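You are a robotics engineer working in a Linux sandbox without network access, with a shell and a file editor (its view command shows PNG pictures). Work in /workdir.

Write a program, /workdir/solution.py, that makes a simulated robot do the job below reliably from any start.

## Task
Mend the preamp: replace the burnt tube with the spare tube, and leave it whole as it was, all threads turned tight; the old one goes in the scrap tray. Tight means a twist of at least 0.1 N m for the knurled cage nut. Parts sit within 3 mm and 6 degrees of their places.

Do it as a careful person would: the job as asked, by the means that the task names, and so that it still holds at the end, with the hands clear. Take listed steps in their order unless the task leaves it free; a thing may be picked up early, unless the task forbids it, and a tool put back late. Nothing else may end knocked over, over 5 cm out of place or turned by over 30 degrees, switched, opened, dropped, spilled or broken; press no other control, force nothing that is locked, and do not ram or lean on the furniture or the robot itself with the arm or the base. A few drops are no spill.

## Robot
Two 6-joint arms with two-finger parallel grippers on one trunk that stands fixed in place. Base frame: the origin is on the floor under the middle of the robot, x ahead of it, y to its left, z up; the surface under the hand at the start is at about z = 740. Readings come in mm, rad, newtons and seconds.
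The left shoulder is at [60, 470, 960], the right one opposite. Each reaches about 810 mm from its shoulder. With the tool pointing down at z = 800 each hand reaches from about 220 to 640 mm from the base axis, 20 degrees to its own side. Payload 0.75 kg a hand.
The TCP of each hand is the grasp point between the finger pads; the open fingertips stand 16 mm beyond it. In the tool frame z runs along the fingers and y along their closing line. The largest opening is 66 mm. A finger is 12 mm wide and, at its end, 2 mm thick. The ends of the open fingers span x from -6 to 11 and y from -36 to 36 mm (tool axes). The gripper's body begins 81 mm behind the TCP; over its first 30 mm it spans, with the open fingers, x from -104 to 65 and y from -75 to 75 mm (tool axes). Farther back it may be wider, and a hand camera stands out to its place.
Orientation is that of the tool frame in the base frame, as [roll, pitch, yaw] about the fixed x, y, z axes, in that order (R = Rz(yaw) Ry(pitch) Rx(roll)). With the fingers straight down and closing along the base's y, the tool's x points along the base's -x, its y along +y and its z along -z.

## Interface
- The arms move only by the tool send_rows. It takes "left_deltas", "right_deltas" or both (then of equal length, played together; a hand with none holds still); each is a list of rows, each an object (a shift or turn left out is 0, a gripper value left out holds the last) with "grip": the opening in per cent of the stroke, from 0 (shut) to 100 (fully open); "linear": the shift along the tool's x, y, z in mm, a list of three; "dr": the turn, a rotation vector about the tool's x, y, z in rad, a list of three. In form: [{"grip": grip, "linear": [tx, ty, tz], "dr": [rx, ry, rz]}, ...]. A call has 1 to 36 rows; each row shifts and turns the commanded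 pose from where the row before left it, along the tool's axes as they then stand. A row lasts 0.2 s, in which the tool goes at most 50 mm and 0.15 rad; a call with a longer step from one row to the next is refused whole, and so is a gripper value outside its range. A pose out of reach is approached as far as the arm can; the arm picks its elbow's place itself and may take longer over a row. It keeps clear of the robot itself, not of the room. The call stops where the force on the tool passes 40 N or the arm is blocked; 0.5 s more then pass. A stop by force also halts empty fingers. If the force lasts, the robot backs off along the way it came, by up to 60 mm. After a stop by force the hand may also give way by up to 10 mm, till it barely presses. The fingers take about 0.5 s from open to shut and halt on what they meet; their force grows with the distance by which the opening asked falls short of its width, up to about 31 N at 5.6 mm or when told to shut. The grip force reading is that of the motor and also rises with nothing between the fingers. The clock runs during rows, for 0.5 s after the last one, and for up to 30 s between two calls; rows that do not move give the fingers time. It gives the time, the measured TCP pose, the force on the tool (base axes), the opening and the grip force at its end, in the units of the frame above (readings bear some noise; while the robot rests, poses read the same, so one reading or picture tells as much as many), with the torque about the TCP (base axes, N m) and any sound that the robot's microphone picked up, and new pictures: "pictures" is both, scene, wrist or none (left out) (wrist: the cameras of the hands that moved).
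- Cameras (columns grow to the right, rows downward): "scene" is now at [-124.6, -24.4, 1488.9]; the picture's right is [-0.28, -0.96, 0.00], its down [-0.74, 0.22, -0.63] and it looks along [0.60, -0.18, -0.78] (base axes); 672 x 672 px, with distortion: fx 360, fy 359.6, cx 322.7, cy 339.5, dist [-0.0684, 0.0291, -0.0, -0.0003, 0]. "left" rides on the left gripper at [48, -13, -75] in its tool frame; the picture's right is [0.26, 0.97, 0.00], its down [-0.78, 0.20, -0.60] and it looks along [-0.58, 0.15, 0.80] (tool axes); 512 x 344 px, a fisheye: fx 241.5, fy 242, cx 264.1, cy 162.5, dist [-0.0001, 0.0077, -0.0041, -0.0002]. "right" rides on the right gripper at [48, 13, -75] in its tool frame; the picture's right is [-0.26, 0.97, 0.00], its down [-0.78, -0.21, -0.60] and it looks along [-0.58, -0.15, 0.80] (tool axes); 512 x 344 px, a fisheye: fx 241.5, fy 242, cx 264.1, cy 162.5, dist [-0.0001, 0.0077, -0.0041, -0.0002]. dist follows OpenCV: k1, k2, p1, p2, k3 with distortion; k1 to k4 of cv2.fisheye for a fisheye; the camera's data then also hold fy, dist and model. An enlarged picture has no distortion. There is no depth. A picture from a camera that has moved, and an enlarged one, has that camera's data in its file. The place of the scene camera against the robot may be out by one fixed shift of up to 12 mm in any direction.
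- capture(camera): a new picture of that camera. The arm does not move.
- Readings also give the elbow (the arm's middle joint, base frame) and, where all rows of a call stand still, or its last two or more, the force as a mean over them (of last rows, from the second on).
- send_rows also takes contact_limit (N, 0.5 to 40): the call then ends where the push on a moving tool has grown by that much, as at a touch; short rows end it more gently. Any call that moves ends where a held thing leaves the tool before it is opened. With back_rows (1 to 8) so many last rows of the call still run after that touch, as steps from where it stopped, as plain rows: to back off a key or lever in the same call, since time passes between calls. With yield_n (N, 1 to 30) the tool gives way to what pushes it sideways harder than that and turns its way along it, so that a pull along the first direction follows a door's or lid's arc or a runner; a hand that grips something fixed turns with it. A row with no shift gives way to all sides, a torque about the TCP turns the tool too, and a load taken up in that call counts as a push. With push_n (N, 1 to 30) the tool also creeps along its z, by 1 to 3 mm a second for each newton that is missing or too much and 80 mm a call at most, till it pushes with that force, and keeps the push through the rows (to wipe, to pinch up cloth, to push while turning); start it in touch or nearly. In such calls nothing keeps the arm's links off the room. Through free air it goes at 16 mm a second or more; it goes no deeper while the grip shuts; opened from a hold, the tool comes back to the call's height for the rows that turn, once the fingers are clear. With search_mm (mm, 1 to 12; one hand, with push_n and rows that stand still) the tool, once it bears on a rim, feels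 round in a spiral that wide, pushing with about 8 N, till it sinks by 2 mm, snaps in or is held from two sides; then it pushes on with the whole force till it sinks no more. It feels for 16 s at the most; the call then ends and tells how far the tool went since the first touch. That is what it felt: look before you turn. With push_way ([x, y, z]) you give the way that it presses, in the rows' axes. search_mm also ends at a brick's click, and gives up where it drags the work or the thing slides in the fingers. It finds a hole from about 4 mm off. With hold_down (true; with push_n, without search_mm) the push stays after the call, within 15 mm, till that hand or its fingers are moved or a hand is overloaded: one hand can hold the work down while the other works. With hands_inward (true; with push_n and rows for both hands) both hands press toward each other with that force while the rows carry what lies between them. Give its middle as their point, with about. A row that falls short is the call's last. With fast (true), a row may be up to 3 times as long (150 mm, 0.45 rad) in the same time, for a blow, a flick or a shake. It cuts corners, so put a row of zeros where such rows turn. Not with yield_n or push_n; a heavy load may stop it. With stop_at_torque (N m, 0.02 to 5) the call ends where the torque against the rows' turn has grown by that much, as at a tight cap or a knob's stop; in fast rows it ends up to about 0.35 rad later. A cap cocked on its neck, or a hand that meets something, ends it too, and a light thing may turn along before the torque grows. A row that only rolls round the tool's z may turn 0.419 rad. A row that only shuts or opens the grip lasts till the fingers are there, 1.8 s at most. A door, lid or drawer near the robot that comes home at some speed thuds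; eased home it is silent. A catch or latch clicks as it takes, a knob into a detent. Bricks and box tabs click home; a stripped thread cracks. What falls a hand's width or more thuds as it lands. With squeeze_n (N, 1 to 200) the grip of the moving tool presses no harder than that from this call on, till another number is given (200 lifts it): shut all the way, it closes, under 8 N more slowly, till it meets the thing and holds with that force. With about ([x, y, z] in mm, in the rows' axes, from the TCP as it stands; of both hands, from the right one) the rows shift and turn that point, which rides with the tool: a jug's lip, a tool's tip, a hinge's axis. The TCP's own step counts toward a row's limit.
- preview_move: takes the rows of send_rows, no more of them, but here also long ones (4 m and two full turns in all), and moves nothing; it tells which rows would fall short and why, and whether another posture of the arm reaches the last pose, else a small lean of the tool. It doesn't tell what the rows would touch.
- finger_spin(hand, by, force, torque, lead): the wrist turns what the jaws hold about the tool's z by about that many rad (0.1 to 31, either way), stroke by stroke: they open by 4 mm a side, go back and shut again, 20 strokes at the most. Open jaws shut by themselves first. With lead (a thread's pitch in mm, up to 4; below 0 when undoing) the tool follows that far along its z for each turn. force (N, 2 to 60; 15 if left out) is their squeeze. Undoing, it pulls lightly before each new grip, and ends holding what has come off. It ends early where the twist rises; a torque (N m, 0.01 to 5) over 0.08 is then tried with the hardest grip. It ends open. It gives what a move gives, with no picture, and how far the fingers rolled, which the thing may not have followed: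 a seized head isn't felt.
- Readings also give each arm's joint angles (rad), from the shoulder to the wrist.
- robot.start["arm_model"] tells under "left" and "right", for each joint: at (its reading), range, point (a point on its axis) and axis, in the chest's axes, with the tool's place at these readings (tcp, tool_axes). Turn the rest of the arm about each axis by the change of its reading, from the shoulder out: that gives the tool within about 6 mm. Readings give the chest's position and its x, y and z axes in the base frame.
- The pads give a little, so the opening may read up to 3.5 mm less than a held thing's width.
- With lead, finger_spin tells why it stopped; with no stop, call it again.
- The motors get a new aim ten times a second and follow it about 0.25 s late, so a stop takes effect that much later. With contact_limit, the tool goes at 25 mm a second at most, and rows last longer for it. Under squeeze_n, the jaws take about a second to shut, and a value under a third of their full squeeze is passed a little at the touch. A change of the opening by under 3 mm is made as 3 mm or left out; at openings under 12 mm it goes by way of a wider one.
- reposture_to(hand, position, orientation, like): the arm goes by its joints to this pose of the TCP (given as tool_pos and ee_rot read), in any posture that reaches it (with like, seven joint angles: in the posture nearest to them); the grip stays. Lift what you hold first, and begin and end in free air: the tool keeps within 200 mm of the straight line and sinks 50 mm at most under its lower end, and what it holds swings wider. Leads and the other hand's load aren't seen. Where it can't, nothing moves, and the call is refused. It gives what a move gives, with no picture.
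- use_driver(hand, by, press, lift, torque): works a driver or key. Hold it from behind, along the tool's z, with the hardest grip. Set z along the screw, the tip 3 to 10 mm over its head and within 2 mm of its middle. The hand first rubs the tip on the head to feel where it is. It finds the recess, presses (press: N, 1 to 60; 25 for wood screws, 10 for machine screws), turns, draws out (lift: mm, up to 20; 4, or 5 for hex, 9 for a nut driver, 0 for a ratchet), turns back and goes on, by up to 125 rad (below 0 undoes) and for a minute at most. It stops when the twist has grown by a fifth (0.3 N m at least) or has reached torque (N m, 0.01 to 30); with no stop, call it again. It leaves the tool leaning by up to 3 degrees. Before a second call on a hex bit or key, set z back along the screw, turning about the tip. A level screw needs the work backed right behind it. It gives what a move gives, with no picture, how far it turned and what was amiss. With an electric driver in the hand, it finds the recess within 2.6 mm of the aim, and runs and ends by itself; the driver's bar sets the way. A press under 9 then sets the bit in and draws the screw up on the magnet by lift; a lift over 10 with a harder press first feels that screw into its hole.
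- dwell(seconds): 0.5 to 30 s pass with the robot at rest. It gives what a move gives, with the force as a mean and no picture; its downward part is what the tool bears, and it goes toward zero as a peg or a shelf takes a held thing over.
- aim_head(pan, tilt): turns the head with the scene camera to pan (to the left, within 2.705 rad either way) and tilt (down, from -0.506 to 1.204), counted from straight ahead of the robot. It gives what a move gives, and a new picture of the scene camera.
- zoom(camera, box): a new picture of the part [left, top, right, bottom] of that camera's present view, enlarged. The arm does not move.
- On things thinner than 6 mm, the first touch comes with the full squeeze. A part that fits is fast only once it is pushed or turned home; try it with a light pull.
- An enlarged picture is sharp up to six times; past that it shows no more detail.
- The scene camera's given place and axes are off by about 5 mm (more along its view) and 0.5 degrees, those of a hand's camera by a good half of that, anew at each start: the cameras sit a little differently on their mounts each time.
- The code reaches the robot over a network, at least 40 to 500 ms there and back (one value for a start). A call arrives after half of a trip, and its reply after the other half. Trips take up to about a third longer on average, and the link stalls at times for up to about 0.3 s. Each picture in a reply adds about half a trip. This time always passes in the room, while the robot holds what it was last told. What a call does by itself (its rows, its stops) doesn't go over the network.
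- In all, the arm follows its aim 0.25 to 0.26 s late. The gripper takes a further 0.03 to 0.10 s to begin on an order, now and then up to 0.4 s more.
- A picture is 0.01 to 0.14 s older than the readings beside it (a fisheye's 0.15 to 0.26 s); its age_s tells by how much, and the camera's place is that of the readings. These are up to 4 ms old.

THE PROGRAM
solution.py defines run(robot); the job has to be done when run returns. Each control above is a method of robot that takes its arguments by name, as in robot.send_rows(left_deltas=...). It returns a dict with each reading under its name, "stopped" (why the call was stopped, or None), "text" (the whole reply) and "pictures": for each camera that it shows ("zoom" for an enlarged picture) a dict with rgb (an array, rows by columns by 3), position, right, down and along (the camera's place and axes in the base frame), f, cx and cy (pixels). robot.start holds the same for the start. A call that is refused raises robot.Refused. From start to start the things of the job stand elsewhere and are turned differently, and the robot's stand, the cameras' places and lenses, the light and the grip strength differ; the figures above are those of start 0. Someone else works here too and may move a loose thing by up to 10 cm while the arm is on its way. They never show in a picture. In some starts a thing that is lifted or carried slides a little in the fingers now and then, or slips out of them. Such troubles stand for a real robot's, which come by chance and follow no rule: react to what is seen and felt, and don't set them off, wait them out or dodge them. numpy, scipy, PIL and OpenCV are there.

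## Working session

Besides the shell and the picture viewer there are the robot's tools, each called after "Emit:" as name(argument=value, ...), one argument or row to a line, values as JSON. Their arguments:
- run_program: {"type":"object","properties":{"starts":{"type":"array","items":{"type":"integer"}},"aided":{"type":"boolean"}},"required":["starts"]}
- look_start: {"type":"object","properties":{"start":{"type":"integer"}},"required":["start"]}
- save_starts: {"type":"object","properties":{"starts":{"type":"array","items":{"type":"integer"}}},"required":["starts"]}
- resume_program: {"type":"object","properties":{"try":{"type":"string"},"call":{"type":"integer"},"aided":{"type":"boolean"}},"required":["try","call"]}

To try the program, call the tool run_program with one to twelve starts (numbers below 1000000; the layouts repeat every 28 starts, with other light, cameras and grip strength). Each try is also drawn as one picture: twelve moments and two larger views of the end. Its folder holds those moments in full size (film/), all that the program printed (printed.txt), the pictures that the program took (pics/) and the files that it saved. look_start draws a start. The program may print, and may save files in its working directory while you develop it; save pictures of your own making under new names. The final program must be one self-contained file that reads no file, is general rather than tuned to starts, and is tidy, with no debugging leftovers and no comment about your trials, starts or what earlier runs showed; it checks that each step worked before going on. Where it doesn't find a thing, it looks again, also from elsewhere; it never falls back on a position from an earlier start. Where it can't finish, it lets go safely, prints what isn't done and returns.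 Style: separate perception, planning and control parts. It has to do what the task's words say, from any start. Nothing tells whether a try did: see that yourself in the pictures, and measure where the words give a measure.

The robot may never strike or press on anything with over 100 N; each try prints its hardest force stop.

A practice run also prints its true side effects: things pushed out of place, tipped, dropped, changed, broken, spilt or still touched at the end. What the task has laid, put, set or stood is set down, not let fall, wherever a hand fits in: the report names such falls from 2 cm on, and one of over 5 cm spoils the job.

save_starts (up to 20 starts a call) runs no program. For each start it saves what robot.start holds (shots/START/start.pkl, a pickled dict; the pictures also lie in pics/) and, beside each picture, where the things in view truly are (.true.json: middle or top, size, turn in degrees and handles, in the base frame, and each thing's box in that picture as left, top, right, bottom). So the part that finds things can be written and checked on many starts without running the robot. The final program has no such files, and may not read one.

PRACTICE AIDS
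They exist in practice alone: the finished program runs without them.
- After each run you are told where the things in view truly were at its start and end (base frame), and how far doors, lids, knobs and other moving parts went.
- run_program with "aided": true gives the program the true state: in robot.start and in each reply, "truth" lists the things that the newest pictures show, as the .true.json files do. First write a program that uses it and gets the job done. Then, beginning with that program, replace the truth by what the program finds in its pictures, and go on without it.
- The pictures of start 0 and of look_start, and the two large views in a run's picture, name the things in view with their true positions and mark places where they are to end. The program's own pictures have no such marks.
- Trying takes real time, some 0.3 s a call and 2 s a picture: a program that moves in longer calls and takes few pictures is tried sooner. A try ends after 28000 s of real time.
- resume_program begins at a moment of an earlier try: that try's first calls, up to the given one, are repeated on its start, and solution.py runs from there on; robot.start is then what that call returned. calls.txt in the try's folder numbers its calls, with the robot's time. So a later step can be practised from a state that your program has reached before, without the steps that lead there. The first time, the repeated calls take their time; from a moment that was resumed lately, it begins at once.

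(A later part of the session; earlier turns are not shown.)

```bash
cd /workdir && cat src/bb_parts.py src/bc_find.py
```

```text
# ======================================================================
# Perception: models of the things
# ======================================================================

WOOD, BLACK, TEAL, GREY = tone(225, 180, 125), tone(40, 37, 40), tone(50, 75, 85), tone(88, 82, 76)
RED, GOLD, SILVER, CREAM = tone(140, 58, 40), tone(190, 145, 40), tone(190, 180, 175), tone(140, 115, 85)
IVORY, BROWN, SCARLET = tone(170, 155, 130), tone(160, 112, 68), tone(185, 48, 42)

TABLE = 740.0
POST_Y, SOCKET_YS, PITCH, THREAD = 88.0, (-47.0, 0.0, 47.0), 1.0, 6.0
DECK, POST_TOP, TUBE_FOOT, BAR_FOOT, CAGE_FOOT, NUT_FOOT = 50.3, 143.0, 52.0, 123.0, 51.0, 135.0
NUT_HEIGHT, BAR_HEIGHT, CAGE_TOP, HANDLE_TOP, TUBE_HEIGHT, TRAY_FLOOR = 12.0, 9.0, 84.0, 100.5, 77.0, 4.0


def finger_solids(opening, colour=UNKNOWN, margin=0.0):
    """Both fingers in the tool frame, grown by margin."""
    solids = []
    for side in (-1, 1):
        wedge = np.array([(-1.1, 0, 15), (8.4, 0, 15), (-1.1, 2.4, 15), (8.4, 2.4, 15),
                          (-20.8, 5.4, -40), (19, 5.4, -40), (-20.8, 27.5, -40), (19, 27.5, -40)])
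        wedge += margin * np.array([(x, y, z) for z in (1, 0) for y in (-1, 1) for x in (-1, 1)])
        root = np.array([(x, y, z) for y in (5, 29) for x, z in
                         ((17, -32), (25, -33), (30, -39), (30, -48), (22, -80), (-28, -80), (-28, -52), (-21, -38))],
                        float)
        for corners in (wedge, root):
            corners[:, 1] = side * (corners[:, 1] + opening / 2)
        solids += [Hull(wedge, colour, () if margin else ((0, 1), (0, 4), (3, 7))), Hull(root)]
    return solids


def patch(xs, ys, z, spacing=4.0):
    return lattice(xs, ys, z, spacing)


def border(xs, ys, z, spacing=4.0):
    return np.vstack([patch(x, ys, z, spacing) for x in xs] + [patch(xs, y, z, spacing) for y in ys])


def circle(radius, z, x=0.0, y=0.0):
    around = angles(12)
    return np.c_[x + radius * np.cos(around), y + radius * np.sin(around), z + 0 * around]


class Thing:
    """A thing with its model and its place in the frame of what bears it: the preamp, a hand, or the table.

    solids are what the cameras see and bulk is what the hands keep clear of. rest is its frame against
    the spot where it lies on the table. marks are level sets of points over that spot, each with the
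    shade it shows. A turn by period about the upright leaves it looking the same. berth is the room that
    is kept round it, and opening how wide the fingers come to it.
    """

    solids, bulk, marks, rest, period = [], [], [], np.eye(4), 2 * np.pi
    weight, berth, width, opening, squeeze, lead = 0.0, 50.0, 0.0, 0.0, 30, 0.0

    def __init__(self, name, place=None, bearer=None):
        self.name, self.place, self.bearer = name, place, bearer
        self.doubt = 5.0
        corners = np.vstack([solid.bounds for solid in self.bulk])
        self.extent = Box(*zip(corners.min(0), corners.max(0)), UNKNOWN)

    @property
    def frame(self):
        return self.place if self.bearer is None else self.bearer.frame @ self.place

    @property
    def body(self):
        return self.solids, self.frame

    @property
    def corners(self):
        return carry(self.frame, lattice(*zip(self.extent.low, self.extent.high), 1000))

    @property
    def middle(self):
        return self.corners.mean(0)

    @property
    def spot(self):
        return self.frame @ inv(self.rest)

    def put(self, frame):
        self.place = frame if self.bearer is None else inv(self.bearer.frame) @ frame

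    def hand_to(self, bearer):
        frame = self.frame
        self.bearer = bearer
        self.put(frame)

    def lay(self, spot, level=TABLE):
        self.bearer, self.place = None, flat((*spot[:2, 3], level), yaw_of(spot)) @ self.rest


class Preamp(Thing):
    """Without its loose parts; the origin lies on the table under the middle socket, x points to its back."""

    bulk = [Box((-39, 116), (-110, 110), (1, DECK), TEAL, 1.5),
            Box((60.9, 107.7), (7.2, 82.7), (40, 95.8), BLACK, 4),
            *(Cylinder(86, y, 12, (40, 90.3), SILVER, 2) for y in (-35.3, -75.2)),
            *(Cylinder(0, y, 4.8, (40, BAR_FOOT - 2), SHINY, weight=0.6) for y in (-POST_Y, POST_Y)),
            *(Cylinder(0, y, 2.9, (BAR_FOOT - 2, POST_TOP - 2), SHINY, weight=0.6) for y in (-POST_Y, POST_Y))]
    solids = [*bulk, Box((-39.4, -39), (-109, 109), (2, DECK - 1), CREAM, weight=0),
              *(Cylinder(0, y, 17, (40, 62.3), IVORY) for y in SOCKET_YS)]
    marks = [("pale", np.vstack([circle(6, 90, 86, y) for y in (-35.3, -75.2)])),
             ("dark", patch((70, 102), (14, 76), 95)),
             ("teal", patch(-34, (-104, 104), DECK)),
             ("not dark", np.vstack([patch((-39, 0), y, 0) for y in (-124, 124)]))]
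    closed_marks = [*marks, ("pale", patch((-2, 2), (-18, 18), CAGE_FOOT + HANDLE_TOP)),
                    ("dark", border((-22, 22), (-102, 102), NUT_FOOT))]


class Cage(Thing):
    ends = sorted([side * slot + edge for side in (-1, 1) for slot in (40, 54, 68) for edge in (-3.7, 3.7)] + [-106, 106])
    sheet = (CAGE_TOP - 1.5, CAGE_TOP)
    handle = Box((-6.5, 6.5), (-23, 23), (CAGE_TOP - 2, HANDLE_TOP), SILVER, 2)
    solids = [handle]
    for first in range(0, len(ends), 2):
        solids.append(Box((-17, 17), ends[first:first + 2], sheet, BLACK))
    for side in (-1, 1):
        solids += [Box((side * 17, side * 28), (-106, 106), sheet, BLACK),
                   Box((-28, 28), (side * 103, side * 106), (0, sheet[0]), BLACK),
                   Box((side * 24, side * 27), (-103, 103), (2, sheet[0] - 1), UNKNOWN, weight=0)]
    bulk = [handle, Box((-28, 28), (-106, 106), (0, CAGE_TOP), BLACK)]
    marks = [("pale", patch((-2, 2), (-18, 18), HANDLE_TOP)), ("dark", border((-22, 22), (-100, 100), CAGE_TOP)),
             ("not dark", border((-42, 42), (-122, 122), CAGE_TOP))]
    period, weight, width, opening, lead = np.pi, 2.8, 13.5, 30.0, CAGE_TOP


class Bar(Thing):
    bulk = [Box((-12.2, 12.2), (-98, 98), (0, BAR_HEIGHT), RED)]
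    solids = [*bulk, *(Cylinder(0, y, radius, (BAR_HEIGHT - 0.1, BAR_HEIGHT + 0.05), BLACK, weight=0.6)
                       for y, radius in ((-POST_Y, 3.4), (POST_Y, 3.4), *((y, 5.0) for y in SOCKET_YS)))]
    marks = [("red", border((-8, 8), (-93, 93), BAR_HEIGHT)), ("not red", border((-24, 24), (-110, 110), BAR_HEIGHT))]
    period, weight, width, opening = np.pi, 0.5, 23.0, 38.0


class Nut(Thing):
    bulk = [Cylinder(0, 0, 9.7, (0, NUT_HEIGHT), GOLD, 0.7)]
    solids = [*bulk, Cylinder(0, 0, 2.7, (NUT_HEIGHT - 0.1, NUT_HEIGHT + 0.05), tone(95, 50, 15))]
    marks = [("gold", circle(6, NUT_HEIGHT)), ("not gold", circle(20, NUT_HEIGHT / 2))]
    period, weight, width, opening, squeeze = 0.0, 0.3, 18.2, 29.0, 200


class Tube(Thing):
    """The origin lies between the ends of the pins, z points to the tip."""

    solids = [Cylinder(0, 0, 7.5, (0, 11.5), UNKNOWN, weight=0), Cylinder(0, 0, 14.5, (11.5, 27), BLACK, 1),
              Cylinder(0, 0, 7.3, (31, 54), GREY, weight=0.7), Dome(58, 13.2, SHINY)]
    bulk = [Cylinder(0, 0, 9, (0, 12), BLACK), Cylinder(0, 0, 14, (12, 63), BLACK),
            Cylinder(0, 0, 9, (63, 70), BLACK), Cylinder(0, 0, 2.5, (70, TUBE_HEIGHT), BLACK)]
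    rest = pose((-38.5, 0, 15.3), rot(Y * 92.5 * DEG))
    marks = [("dark", patch((-24, -14), (-11, 11), 14, 2.5)), ("dim", patch((-6, 14), (-4, 4), 14, 2.5)),
             ("not dark", np.vstack([patch((-2, 14), y, 14) for y in (-14, 14)])),
             ("wood", border((-50, 48), (-26, 26), 8))]
    weight, berth, width, opening, squeeze = 0.4, 110.0, 25.0, 36.0, 20


class Tray(Thing):
    bulk = [Box((-65, 65), (-45, 45), (0, TRAY_FLOOR), SCARLET),
            *(Box((side * 62, side * 65), (-45, 45), (0, 26), SCARLET) for side in (-1, 1)),
            *(Box((-65, 65), (side * 42, side * 45), (0, 26), SCARLET) for side in (-1, 1))]
    solids = bulk
    marks = [("red", border((-60, 60), (-40, 40), 26)), ("red", patch((-40, 40), (-24, 24), 26, 8)),
             ("not red", border((-72, 72), (-52, 52), 26))]
    period, berth = np.pi, 70.0


class Stand(Thing):
    bulk = [Box((-30, 30), (-30, 30), (0, 18), BROWN)]
    solids = [*bulk, Cylinder(0, 0, 10.5, (17.9, 18.05), tone(95, 62, 35))]
    marks = [("brown", border((-24, 24), (-24, 24), 18)), ("dim", circle(5, 18)),
             ("not brown", border((-42, 42), (-42, 42), 12)), ("wood", border((-46, 46), (-46, 46), 6))]
    period = np.pi / 2


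class Leaflet(Thing):
    """The folded card behind the preamp; the origin is the middle of its front foot."""

    bulk = [Hull([(x, y, z) for y in (-210, 210) for x, z in ((0, 0), (193, 0), (125, 265), (135, 265))])]
    solids = bulk
    marks = [("paper", patch(8, (-200, 200), 12)), ("not paper", patch(-14, (-200, 200), 0)),
             *(("paper", np.vstack([patch(z / 2, y, z) for y in (-203, 203)])) for z in (60, 140)),
             *(("not paper", np.vstack([patch(z / 2, y, z) for y in (-225, 225)])) for z in (30, 90))]


class Trunk(Thing):
    """The robot's own plate with the feet of its arms."""

    bulk = [Box((-300, 175), (-620, 620), (793, 834), UNKNOWN, weight=0),
            *(Cylinder(60, y, 105, (834, 925), UNKNOWN, weight=0) for y in (-470, 470))]
    solids = bulk


# ======================================================================
# Perception: finding things by their colours
# ======================================================================

BENCH = (120.0, 860.0), (-480.0, 820.0)


def level_grid(area, level, cell):
    xs, ys = (np.arange(low, high + cell, cell) for low, high in area)
    return np.stack(np.meshgrid(xs, ys, [level], indexing="ij"), -1)[:, :, 0]


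class Shades:
    """How much each pixel looks like each kind of surface (0 to 1), judged against the table's colour."""

    def __init__(self, view, covers=(), table=None):
        self.view = view
        self.pixels = np.stack(np.meshgrid(np.arange(0, view.width, 4), np.arange(0, view.height, 4)), -1) + 1.5
        self.rays = view.rays(self.pixels.reshape(-1, 2))
        ground = view.on_level(self.pixels, TABLE)
        bench = self.cover(covers) & (self.rays[:, 2].reshape(ground.shape[:2]) < -0.2)
        for axis, (low, high) in enumerate(BENCH):
            bench &= (ground[..., axis] > low) & (ground[..., axis] < high)
        colours = 255 * view.tones ** 2 + 2
        self.table = self._table_colour(view.sample(self.pixels, colours)[bench]) if table is None else table
        red, light, blue = (colours / self.table).transpose(2, 0, 1)
        green, blue = light / red, blue / light
        cool = green * blue
        self.maps = {
            "dark": ramp(light, 0.55, 0.36) * ramp(cool, 0.85, 1.1),
            "dim": ramp(light, 0.72, 0.5),
            "red": ramp(green, 0.8, 0.66),
            "gold": ramp(blue / green, 0.88, 0.72) * ramp(green, 0.6, 0.7) * ramp(light, 0.15, 0.3),
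            "teal": ramp(green, 1.1, 1.35),
            "pale": ramp(cool, 1.1, 1.3) * ramp(light, 0.4, 0.7),
            "paper": ramp(cool, 1.12, 1.3) * ramp(green, 1.0, 1.1),
            "brown": ramp(green, 0.98, 0.9) * ramp(green, 0.7, 0.8) * ramp(light, 0.95, 0.8),
            "wood": (ramp(light, 0.3, 0.45) * ramp(green, 0.76, 0.84) * ramp(green, 1.28, 1.2)
                     * ramp(blue, 0.72, 0.82) * ramp(blue, 1.4, 1.28))}

    def cover(self, bodies):
        """Leaves out of account what these bodies hide."""
        seen = np.isinf(cast(self.view.eye, self.rays, bodies, WOOD)[0]).reshape(self.pixels.shape[:2])
        seen &= self.view.shows(self.pixels, 1)
        self.seen = cv2.resize(seen.astype(np.float32), (self.view.width, self.view.height))
        return seen

    def share_seen(self, marks, spot):
        pixels = self.view.project(carry(spot, np.vstack([points for _, points in marks])))[None]
        return float((self.view.sample(pixels, self.seen) * self.view.shows(pixels, 1)).mean())

    @staticmethod
    def _table_colour(colours):
        red, green, blue = colours.T
        woody = colours[(green > 0.62 * red) & (green < 0.93 * red) & (blue > 0.35 * red) & (blue < 0.74 * red) & (red > 60)]
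        if len(woody) < 30:
            return (255 * WOOD ** 2).astype(np.float32)
        return np.median(woody[woody[:, 0] >= np.median(woody[:, 0])], axis=0)

    def at(self, shade, points, unseen=0.5):
        """The shade where the points show; a shade's name may begin with 'not'."""
        pixels = self.view.project(points)
        value = self.view.sample(pixels, self.maps[shade.removeprefix("not ")])
        seen = self.view.sample(pixels, self.seen) * self.view.shows(pixels, 1)
        return seen * (1 - value if shade.startswith("not ") else value) + (1 - seen) * unseen

    def matches(self, marks, area, yaws, level=TABLE, cell=3.0, count=3):
        """The spots in the area where the marks fit best, each with its score (0 to 1)."""
        pad = int(max(np.linalg.norm(points[:, :2], axis=1).max() for _, points in marks) / cell) + 2
        wide = [(low - pad * cell, high + pad * cell) for low, high in area]
        plans = [self.at(shade, level_grid(wide, level + points[0, 2], cell), 0.4).astype(np.float32)
                 for shade, points in marks]
        scores = np.ones((len(yaws), plans[0].shape[0] - 2 * pad, plans[0].shape[1] - 2 * pad), np.float32)
        for score, yaw in zip(scores, yaws):
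            for plan, (_, points) in zip(plans, marks):
                kernel = np.zeros((2 * pad + 1, 2 * pad + 1), np.float32)
                cells = np.round(points @ rot(Z * yaw).T / cell).astype(int) + pad
                np.add.at(kernel, (cells[:, 0], cells[:, 1]), 1 / len(points))
                score *= np.maximum(cv2.matchTemplate(plan, kernel, cv2.TM_CCORR), 0)
        found, near = [], int(30 / cell)
        for _ in range(count):
            turn, row, column = np.unravel_index(scores.argmax(), scores.shape)
            spot = flat((area[0][0] + row * cell, area[1][0] + column * cell, level), yaws[turn])
            found.append((float(scores.max()) ** (1 / len(marks)), spot))
            alike = np.abs(wrap(np.array(yaws) - yaws[turn])) < np.pi / 2
            scores[alike, max(row - near, 0):row + near, max(column - near, 0):column + near] = 0
        return found


def square(spot, half):
    return [(middle - half, middle + half) for middle in spot[:2, 3]]


def yaws_of(thing, step=9 * DEG):
    return np.arange(0, thing.period + 1e-6 - step / 2, step) if thing.period else [0.0]


class FreeTable:
    """How far each point of the table is from anything that is not bare wood."""

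    CELL = 4.0

    def __init__(self, shades):
        bare = shades.at("wood", level_grid(BENCH, TABLE, self.CELL), unseen=0) > 0.5
        bare = cv2.morphologyEx(bare.astype(np.uint8), cv2.MORPH_CLOSE, np.ones((2, 2), np.uint8))
        bare[[0, -1], :], bare[:, [0, -1]] = 0, 0
        self.room = cv2.distanceTransform(bare, cv2.DIST_L2, 5) * self.CELL

    def distance(self, points):
        cells = np.round((points[..., :2] - [BENCH[0][0], BENCH[1][0]]) / self.CELL).astype(int)
        cells = np.clip(cells, 0, np.array(self.room.shape) - 1)
        return self.room[cells[..., 0], cells[..., 1]]


def mottle(view, tube):
    """How uneven a tube's dome looks: a sound one mirrors the room, a burnt one is an even milky white."""
    sight = unit(carry(tube.frame, 63 * Z) - view.eye)
    side = unit(np.cross(sight, X))
    disc = patch((-8, 8), (-8, 8), 0, 0.8)
    disc = disc[np.linalg.norm(disc, axis=1) < 8]
    points = carry(tube.frame, 66 * Z) + disc[:, :1] * side + disc[:, 1:2] * np.cross(sight, side)
    light = view.sample(view.project(points)[None]).mean(-1) ** 2
    return float(np.subtract(*np.percentile(light, [80, 20])) / (np.median(light) + 0.02))
```

```bash
cd /workdir && cat src/c_kin.py src/cc_plan.py
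```

```text
# ======================================================================
# Planning: arm kinematics
# ======================================================================

JOINTS = [0, 1, 3, 4, 5, 6]
HAND_LENGTH = 200.0
USUAL_POSTURE = np.array([0, 0.6, 1.3, 0, 1.2, 0])
ELBOW_LEAST, ELBOW_EASY = 0.70, 0.76


class Kinematics:
    """The six moving joints of one arm, in the base frame."""

    def __init__(self, model, chest):
        self.zero = np.array(model["at"])[JOINTS]
        self.limits = np.array(model["range"])[JOINTS]
        self.points = carry(chest, np.array(model["point"])[JOINTS])
        self.axes = unit(np.array(model["axis"])[JOINTS]) @ chest[:3, :3].T
        axes = Rotation.from_matrix(np.array(model["tool_axes"], float).T).as_matrix()
        self.tool = chest @ pose(model["tcp"], axes)
        _, points, axes = self.chain(np.zeros(6))
        upper = points[2] - points[1]
        self.shoulder, self.mirror = points[1], np.where(np.abs(axes[:, 2]) > 0.5, np.sign(axes[:, 2]), 1)
        self.upper, self.crook, self.fore = norm(upper), np.arctan2(upper[0], upper[2]), norm(points[4] - points[2])

    def chain(self, joints):
        """The tool's pose, and each joint's point and axis."""
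        turns = Rotation.from_rotvec(self.axes * (joints - self.zero)[:, None]).as_matrix()
        frame, points, axes = np.eye(4), [], []
        for turn, point, axis in zip(turns, self.points, self.axes):
            points.append(carry(frame, point))
            axes.append(frame[:3, :3] @ axis)
            frame = frame @ pose(point - turn @ point, turn)
        return frame @ self.tool, np.array(points), np.array(axes)

    def forward(self, joints):
        return self.chain(joints)[0]

    def jacobian(self, joints):
        tool, points, axes = self.chain(joints)
        return np.vstack([np.cross(axes, tool[:3, 3] - points).T, axes.T])

    def postures(self, frames):
        """The joints for many tool poses at once, elbow up; a pose out of reach gets a straight elbow."""
        wrist = frames[:, :3, 3] - HAND_LENGTH * frames[:, :3, 2] - self.shoulder
        heading = np.arctan2(wrist[:, 1], wrist[:, 0])
        cosine = ((wrist ** 2).sum(1) - self.upper ** 2 - self.fore ** 2) / (2 * self.upper * self.fore)
        bend = np.arccos(np.clip(cosine, -1, 1))
        slant = np.arctan2(np.hypot(wrist[:, 0], wrist[:, 1]), wrist[:, 2])
        slant -= np.arctan2(self.fore * np.sin(bend), self.upper + self.fore * np.cos(bend))
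        forearm = Rotation.from_euler("ZY", np.c_[heading, slant + bend]).as_matrix()
        hand = forearm.transpose(0, 2, 1) @ frames[:, :3, :3]
        return self.mirror * np.c_[heading, slant - self.crook, bend + self.crook,
                                   np.arctan2(hand[:, 1, 2], hand[:, 0, 2]), np.arccos(np.clip(hand[:, 2, 2], -1, 1)),
                                   np.arctan2(hand[:, 2, 1], -hand[:, 2, 0])]

    def skeletons(self, postures):
        """The elbows, wrists and tool poses of many postures at once."""
        heading, slant, bend, *hand = (self.mirror * postures).T
        upper = Rotation.from_euler("ZY", np.c_[heading, slant + self.crook])
        forearm = Rotation.from_euler("ZY", np.c_[heading, slant + bend])
        elbows = self.shoulder + upper.apply(self.upper * Z)
        wrists = elbows + forearm.apply(self.fore * Z)
        frames = np.tile(np.eye(4), (len(postures), 1, 1))
        frames[:, :3, :3] = (forearm * Rotation.from_euler("ZYZ", np.transpose(hand))).as_matrix()
        frames[:, :3, 3] = wrists + HAND_LENGTH * frames[:, :3, 2]
        return elbows, wrists, frames

    def inverse(self, goal, guess):
        """The joints for a tool pose near the guess, or None where there are none."""
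        joints = np.array(guess, float)
        scale = np.array([1, 1, 1, 200, 200, 200.0])
        for _ in range(60):
            tool, points, axes = self.chain(joints)
            miss = twist_between(tool, goal) * scale
            if norm(miss) < 0.005:
                return joints
            slope = np.vstack([np.cross(axes, tool[:3, 3] - points).T, axes.T]) * scale[:, None]
            step = np.linalg.solve(slope.T @ slope + 4 * np.eye(6), slope.T @ miss)
            joints = joints + step * min(1.0, 0.4 / (np.abs(step).max() + 1e-9))
            joints[2] = max(joints[2], 0.03)
        return None


class ArmModel:
    """Where the tool truly is at given motor angles: a Kalman filter on the arm's errors.

    The state holds joint offsets, sag under gravity, a shift of the arm's foot, a misfit of
    the tool on the wrist, and a local rest that fades as the arm moves.
    """

    OFFSETS, SAG, FOOT, WRIST, LOCAL = slice(0, 6), slice(6, 9), slice(9, 12), slice(12, 18), slice(18, 24)
    LOCAL_SPREAD = np.array([0.8, 0.8, 0.9, 0.004, 0.004, 0.003])

    def __init__(self, kinematics):
        self.kinematics = kinematics
        self.state = np.zeros(24)
        self.state[self.SAG] = 0.002, 0.002, 0.01
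        spread = np.r_[0.018, 0.015, 0.02, 0.04, 0.035, 0.04, 0.001, 0.002, 0.01, 10, 10, 2,
                       0.5, 0.5, 0.5, 0.005, 0.005, 0.005, self.LOCAL_SPREAD]
        self.covariance = np.diag(spread ** 2)

    def _bend(self, joints, state):
        tool, points, axes = self.kinematics.chain(joints)
        weights = ((points[1] + points[2]) / 2, 8.0), ((points[2] + points[4]) / 2, 8.0), (carry(tool, -120 * Z), 9.0)
        bend = state[self.OFFSETS].copy()
        for link, joint in enumerate((1, 2, 4)):
            moment = sum((middle - points[joint]) * weight for middle, weight in weights[link:]) / 1000
            bend[joint] += state[self.SAG][link] * (axes[joint][1] * moment[0] - axes[joint][0] * moment[1])
        return bend

    def tool(self, joints, state=None):
        state = self.state if state is None else state
        frame = self.kinematics.forward(joints + self._bend(joints, state)) @ twist_pose(state[self.WRIST], 0 * Z)
        return shifted(twist_pose(state[self.LOCAL], frame[:3, 3]) @ frame, state[self.FOOT])

    def joints_for(self, goal):
        frame = shifted(goal, -self.state[self.FOOT])
        frame = twist_pose(-self.state[self.LOCAL], frame[:3, 3]) @ frame @ twist_pose(-self.state[self.WRIST], 0 * Z)
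        joints = self.kinematics.inverse(frame, self.kinematics.postures(frame[None])[0])
        return None if joints is None else joints - self._bend(joints - self.state[self.OFFSETS], self.state)

    def postures(self, frames):
        """Rough motor angles for many tool poses."""
        postures = self.kinematics.postures(shifted(frames, -self.state[self.FOOT])) - self._bend(USUAL_POSTURE, self.state)
        postures[:, 5] = wrap(postures[:, 5])
        return postures

    def skeletons(self, postures):
        elbows, wrists, frames = self.kinematics.skeletons(postures + self._bend(USUAL_POSTURE, self.state))
        foot = self.state[self.FOOT]
        return elbows + foot, wrists + foot, shifted(frames, foot)

    def span(self, elbow):
        """Where the shoulder is, and how far the wrist is from it at this reading of the elbow."""
        points = self.kinematics.chain(np.array([0, 0, elbow + self.state[2], 0, 0, 0]))[1]
        return points[1] + self.state[self.FOOT] + self.state[self.LOCAL][:3], norm(points[4] - points[1])

    def moved(self, distance):
        keep = np.exp(-distance / 120.0)
        self.state[self.LOCAL] *= keep
        self.covariance[self.LOCAL, :] *= keep
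        self.covariance[:, self.LOCAL] *= keep
        self.covariance[self.LOCAL, self.LOCAL] += np.diag(self.LOCAL_SPREAD ** 2) * (1 - keep ** 2)

    def doubt(self, joints, pivot):
        """How the state moves the hand about pivot, and the covariance of that motion."""
        back = inv(self.tool(joints))
        columns = []
        for nudge in np.eye(24) * 1e-5:
            motion = self.tool(joints, self.state + nudge) @ back
            columns.append(np.r_[carry(motion, pivot) - pivot, rotvec(motion[:3, :3])] / 1e-5)
        slope = np.array(columns).T
        return slope, slope @ self.covariance @ slope.T

    def learn(self, slope, doubt, twist, covariance):
        gain = self.covariance @ slope.T @ np.linalg.inv(doubt)
        self.state += gain @ twist
        self.covariance -= gain @ (doubt - covariance) @ gain.T



# ======================================================================
# Planning: clearance, grasps, places and routes
# ======================================================================

PAD = np.array([2.5, 0, 8.0])


def balls(points, radius):
    return np.c_[points, np.full(len(points), radius)]


HAND_BALLS = np.vstack([
    balls(lattice((-20, 12), (-68, 68), (-84, -96), 14), 13),
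    balls(lattice((28, 56), (-17, 17), (-80, -85), 14), 13),
    balls(lattice((-94, -74), (-17, 17), -102, 14), 14),
    balls(lattice((-110, -40), (-17, 17), (-118, -132), 18), 15),
    balls(lattice(0, 0, (-135, -200), 22), 48)])


def finger_balls(opening):
    """Points on both fingers, for the clearance test."""
    sections = [(15, -1.1, 8.4, 2.4), (7, -4, 10, 6), (-2, -7, 11.7, 10), (-12, -11, 13.6, 14.7), (-24, -15, 16, 20),
                (-38, -21, 29, 28), (-50, -28, 29, 29), (-68, -28, 22, 29)]
    points = [lattice((low, high), side * (opening / 2 + np.array([0, outer])), z, 12)
              for side in (-1, 1) for z, low, high, outer in sections]
    return balls(np.vstack(points), 1.5)


def thing_balls(thing):
    """Points on a thing's bulk, in its own frame."""
    found = []
    for solid in thing.bulk:
        if isinstance(solid, Box):
            points = lattice(*zip(solid.low, solid.high), 16)
            found.append(balls(points[solid.distance(points) > -0.1], 0))
        else:
            radius = min(solid.radius, np.ptp(solid.zs) / 2)
            found += [balls(circle(solid.radius - radius, z, *solid.middle), radius)
                      for z in np.linspace(solid.zs[0] + radius, solid.zs[1] - radius, 3)]
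    return np.unique(np.vstack(found).round(2), axis=0)


def moved_balls(frame, spheres):
    return np.c_[carry(frame, spheres[:, :3]), spheres[:, 3]]


def clearances(arm, postures, spheres, obstacles):
    """The least gap between the obstacles and the arm with these spheres on its tool, for each posture."""
    elbows, wrists, frames = arm.model.skeletons(postures)
    parts = np.linspace(0.1, 1, 7)[None, :, None]
    points = np.concatenate([spheres[:, :3] @ frames[:, :3, :3].transpose(0, 2, 1) + frames[:, None, :3, 3],
                             wrists[:, None] + parts * (elbows - wrists)[:, None]], 1)
    radii = np.r_[spheres[:, 3], np.full(parts.size, 42.0)]
    gaps = points[..., 2] - radii - TABLE + 4
    for thing in obstacles:
        local = carry(inv(thing.frame), points)
        near = thing.extent.distance(local) - radii < 60
        if near.any():
            closest = np.min([solid.distance(local[near]) for solid in thing.bulk], axis=0)
            gaps[near] = np.minimum(gaps[near], closest - np.broadcast_to(radii, near.shape)[near])
    return gaps.min(1)


def strain(arm, postures):
    """How awkward each posture is; infinite where the arm cannot work in it."""
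    limits = arm.kinematics.limits
    room = np.minimum(postures - limits[:, 0], limits[:, 1] - postures)
    cost = 1.5 * ramp(postures[:, 2], 1.15, ELBOW_EASY) ** 2 + ramp(room, 0.5, 0.1).sum(1)
    cost += 0.25 * postures[:, 3] ** 2 + 0.02 * postures[:, 5] ** 2 + 2 * ramp(postures[:, 4], 0.7, 0.3) ** 2
    cost += 2 * ramp(postures[:, 2], 2.1, 2.7)
    usable = (postures[:, 2] > ELBOW_EASY) & (room.min(1) > 0.12) & (postures[:, 4] > 0.3) & (np.abs(postures[:, 3]) < 2.2)
    return np.where(usable, cost, np.inf)


class Options:
    """Poses that a thing could be taken from or put in, each with a cost; rise is the straight way over them."""

    def __init__(self, frames, costs=0.0, rise=45.0):
        self.frames = np.array(frames).reshape(-1, 4, 4)
        self.costs, self.rise = np.broadcast_to(costs, len(self.frames)), rise

    def best(self, arm, grasp, opening, obstacles, limit=np.inf):
        """The least cost at which the arm serves one of the poses with this grasp, and that pose."""
        if not len(self.frames):
            return np.inf, None
        low, high = (arm.model.postures(shifted(self.frames @ grasp, Z * height)) for height in (1.5, self.rise))
        costs = self.costs + np.maximum(strain(arm, low), strain(arm, high))
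        costs[np.abs(low - high).max(1) > 1.5] = np.inf
        order, best = np.argsort(costs), (limit, None)
        tips, body = finger_balls(opening), HAND_BALLS
        for first in range(0, min(len(order), 400), 16):
            batch = order[first:first + 16]
            batch = batch[costs[batch] < best[0]]
            if not len(batch):
                break
            postures = np.vstack([low[batch], (low[batch] + high[batch]) / 2])
            gaps = [clearances(arm, postures, spheres, obstacles).reshape(2, -1).min(0) for spheres in (tips, body)]
            totals = costs[batch] + 2 * ramp(gaps[0], 5, 0) + 2 * ramp(gaps[1], 20, 0)
            totals[np.minimum(*gaps) < 0] = np.inf
            if totals.min() < best[0]:
                best = totals.min(), self.frames[batch[totals.argmin()]]
        return (np.inf, None) if best[1] is None else best


def pad_grasp(height, yaw, pitch, short=0.0):
    """A tool pose in a thing's frame with the pads on its upright axis."""
    return upright(Z * height, yaw, pitch) @ pose(-PAD - Z * short)


def grasps_of(thing):
    """Tool poses in the thing's frame, each with a cost."""
    if isinstance(thing, Nut):
        return [(upright(Z * 16, 0) @ pose(-0.5 * X), 0.0)]
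    if isinstance(thing, Tube):
        return [(pad_grasp(height, 0, pitch * DEG, short), (abs(pitch) / 70) ** 2 + short / 2)
                for pitch in range(-100, 101, 10) for height, short in ((53, 0), (46, 0), (46, 3))]
    height = CAGE_TOP + 9.5 if isinstance(thing, Cage) else 9.0
    return [(pad_grasp(height, yaw * DEG, pitch * DEG), ((pitch - 18) / 25) ** 2)
            for yaw in (-90, 90) for pitch in (-20, -10, 0, 10, 20, 30, 40)]


def spun(frame, turns):
    return [frame @ flat(0 * Z, turn) for turn in turns]


def likenesses(thing, frame, rise):
    """The poses in which the thing is just as it is at frame."""
    if isinstance(thing, Tube) and abs(frame[2, 2]) < 0.7:
        rolls = np.array([0, -9, 9, -18, 18, -27, 27]) * DEG
        return Options(spun(frame, np.r_[rolls, rolls + np.pi]), np.tile(np.abs(rolls) * 6, 2), rise)
    return Options([frame] if isinstance(thing, (Bar, Cage)) else spun(frame, angles(24)), 0.0, rise)


def tray_places(tray):
    """The tube in the tray, lying or with its tip still raised."""
    frames, costs = [], []
    for tilt in np.array([2, 12, 22, 32]) * DEG:
        lowest = max(9 * np.cos(tilt), 14.5 * np.cos(tilt) - 11.5 * np.sin(tilt))
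        lying = pose((-38.5, 0, TRAY_FLOOR + lowest), rot(Y * (np.pi / 2 - tilt)))
        for turn in np.array([0, -15, 15, -30, 30]) * DEG:
            for yaw in (turn, turn + np.pi):
                frames += spun(tray.frame @ flat(0 * Z, yaw) @ lying, (0, np.pi))
                costs += [8 * tilt ** 2 + 2 * turn ** 2] * 2
    return Options(frames, costs)


def parking_places(thing, free, others, near):
    """Spots on the bare table, the better the more room they leave round the other things."""
    spots = lattice((230, 620), (-400, 760), TABLE, 30)
    spots = spots[free.distance(spots) > 30]
    outline = moved_balls(thing.rest, thing_balls(thing))
    height = (outline[:, 2] + outline[:, 3]).max()
    outline = outline[ConvexHull(outline[:, :2], qhull_options="QJ").vertices]
    outline = np.vstack([outline + part * (np.roll(outline, 1, 0) - outline) for part in (0, 0.25, 0.5, 0.75)])
    frames, costs = [], []
    for yaw in angles(12):
        points = spots[:, None] + carry(flat(0 * Z, yaw), outline[:, :3] * [1, 1, 0]) + 8 * Z
        room = (free.distance(points) - outline[:, 3]).min(1)
        cost = 2 * ramp(room, 45, 15) + np.linalg.norm(spots[:, :2] - near[:2], axis=1) / 400
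        for other in others:
            gap = (other.extent.distance(carry(inv(other.frame), points)) - outline[:, 3]).min(1)
            cost += 4 * ramp(gap, other.berth + 1.4 * height, 20) ** 2
            room = np.minimum(room, gap - 10)
        for spot, spot_cost in zip(spots[room > 15], cost[room > 15]):
            variants = spun(flat(spot, yaw) @ thing.rest, (0, np.pi) if isinstance(thing, Tube) else (0,))
            frames += variants
            costs += [spot_cost] * len(variants)
    return Options(frames, costs)


def mount_poses(hand, free, obstacles):
    """Tool poses at which the hand's camera sees its fingertips against bare table, the best first."""
    poses = np.array([upright(point, yaw, 25 * DEG) for point in lattice((260, 520), (-360, 560), TABLE + 130, 40)
                      for yaw in angles(8)])
    postures = hand.model.postures(poses)
    eyes = np.array([carry(frame, hand.mount[:3, 3]) for frame in poses])
    sights = poses[:, :3, 3] + 10 * poses[:, :3, 2] - eyes
    room = free.distance(eyes + sights * (TABLE - eyes[:, 2:]) / sights[:, 2:])
    costs = strain(hand, postures) + 6 * ramp(room, 130, 30) + np.abs(postures - hand.joints).sum(1) / 6
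    order = np.argsort(costs)[:60]
    gaps = clearances(hand, postures[order], np.vstack([HAND_BALLS, finger_balls(66)]), obstacles)
    return poses[order[(gaps > 55) & np.isfinite(costs[order])]]


class Carry:
    """One pick and place: the hand, its pose at the pick, the thing's pose there and at the place."""

    def __init__(self, cost, hand, grasp, start, goal):
        self.cost, self.hand, self.grasp, self.start, self.goal = cost, hand, grasp, start, goal


def plan_carry(hands, thing, starts, goals, obstacles, later=()):
    """The cheapest way to take the thing at one of the starts and put it at one of the goals, or None."""
    best = None
    for hand in hands:
        for grasp, cost in grasps_of(thing):
            limit = (best.cost if best else np.inf) - cost
            taking, start = starts.best(hand, grasp, thing.opening, obstacles, limit)
            if start is not None:
                putting, goal = goals.best(hand, grasp, thing.opening, [*obstacles, *later], limit - taking)
                if goal is not None:
                    best = Carry(cost + taking + putting, hand, grasp, start, goal)
    return best


def relay_places(hands, thing, places, goals, obstacles):
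    """The places, each dearer by what it costs to carry the thing on from there to one of the goals."""
    onward = np.full(len(places.frames), np.inf)
    for hand in hands:
        for grasp, cost in grasps_of(thing):
            cost += goals.best(hand, grasp, thing.opening, obstacles)[0]
            if np.isfinite(cost):
                tools = places.frames @ grasp
                steep = ramp(-tools[:, 2, 2], 0.75, 0.55) * 6
                strains = [strain(hand, hand.model.postures(shifted(tools, Z * height))) for height in (0, places.rise)]
                onward = np.minimum(onward, cost + steep + np.maximum(*strains))
    onward = np.repeat(onward.reshape(-1, 2).min(1), 2)
    usable = np.isfinite(onward)
    return Options(places.frames[usable], (places.costs + 2 * onward)[usable])


def plan_route(arm, goal, obstacles, pace):
    """Postures that take the tool straight up, across in joint space, and straight down to goal."""
    spheres = np.vstack([HAND_BALLS, finger_balls(arm.opening)])
    if arm.held:
        spheres = np.vstack([spheres, moved_balls(arm.held.place, thing_balls(arm.held))])
    end = arm.solve(goal)
    if end is None:
        raise Setback(f"the {arm.side} hand cannot reach {goal[:3, 3].round()}")
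    legs = []
    for posture in (arm.joints, end):
        frame, ladder = arm.model.tool(posture), {0: [posture]}
        for height in (45, 100, 170, 250):
            try:
                ladder[height] = [posture, *arm.line([shifted(frame, Z * height)], min(pace, 22), posture)]
            except Setback:
                break
        legs.append(ladder)
    best = (-np.inf, None)
    for up, down in sorted(itertools.product(*legs), key=sum):
        across = arm.arc(legs[0][up][-1], legs[1][down][-1], pace)
        gap = clearances(arm, np.array([legs[0][up][-1], *across]), spheres, obstacles).min()
        if gap > best[0] + 2:
            best = gap, legs[0][up][1:] + across + legs[1][down][-2::-1]
        if gap > 22:
            break
    if best[0] < 2:
        raise Setback(f"the {arm.side} hand has no free way to {goal[:3, 3].round()}")
    return best[1]
```

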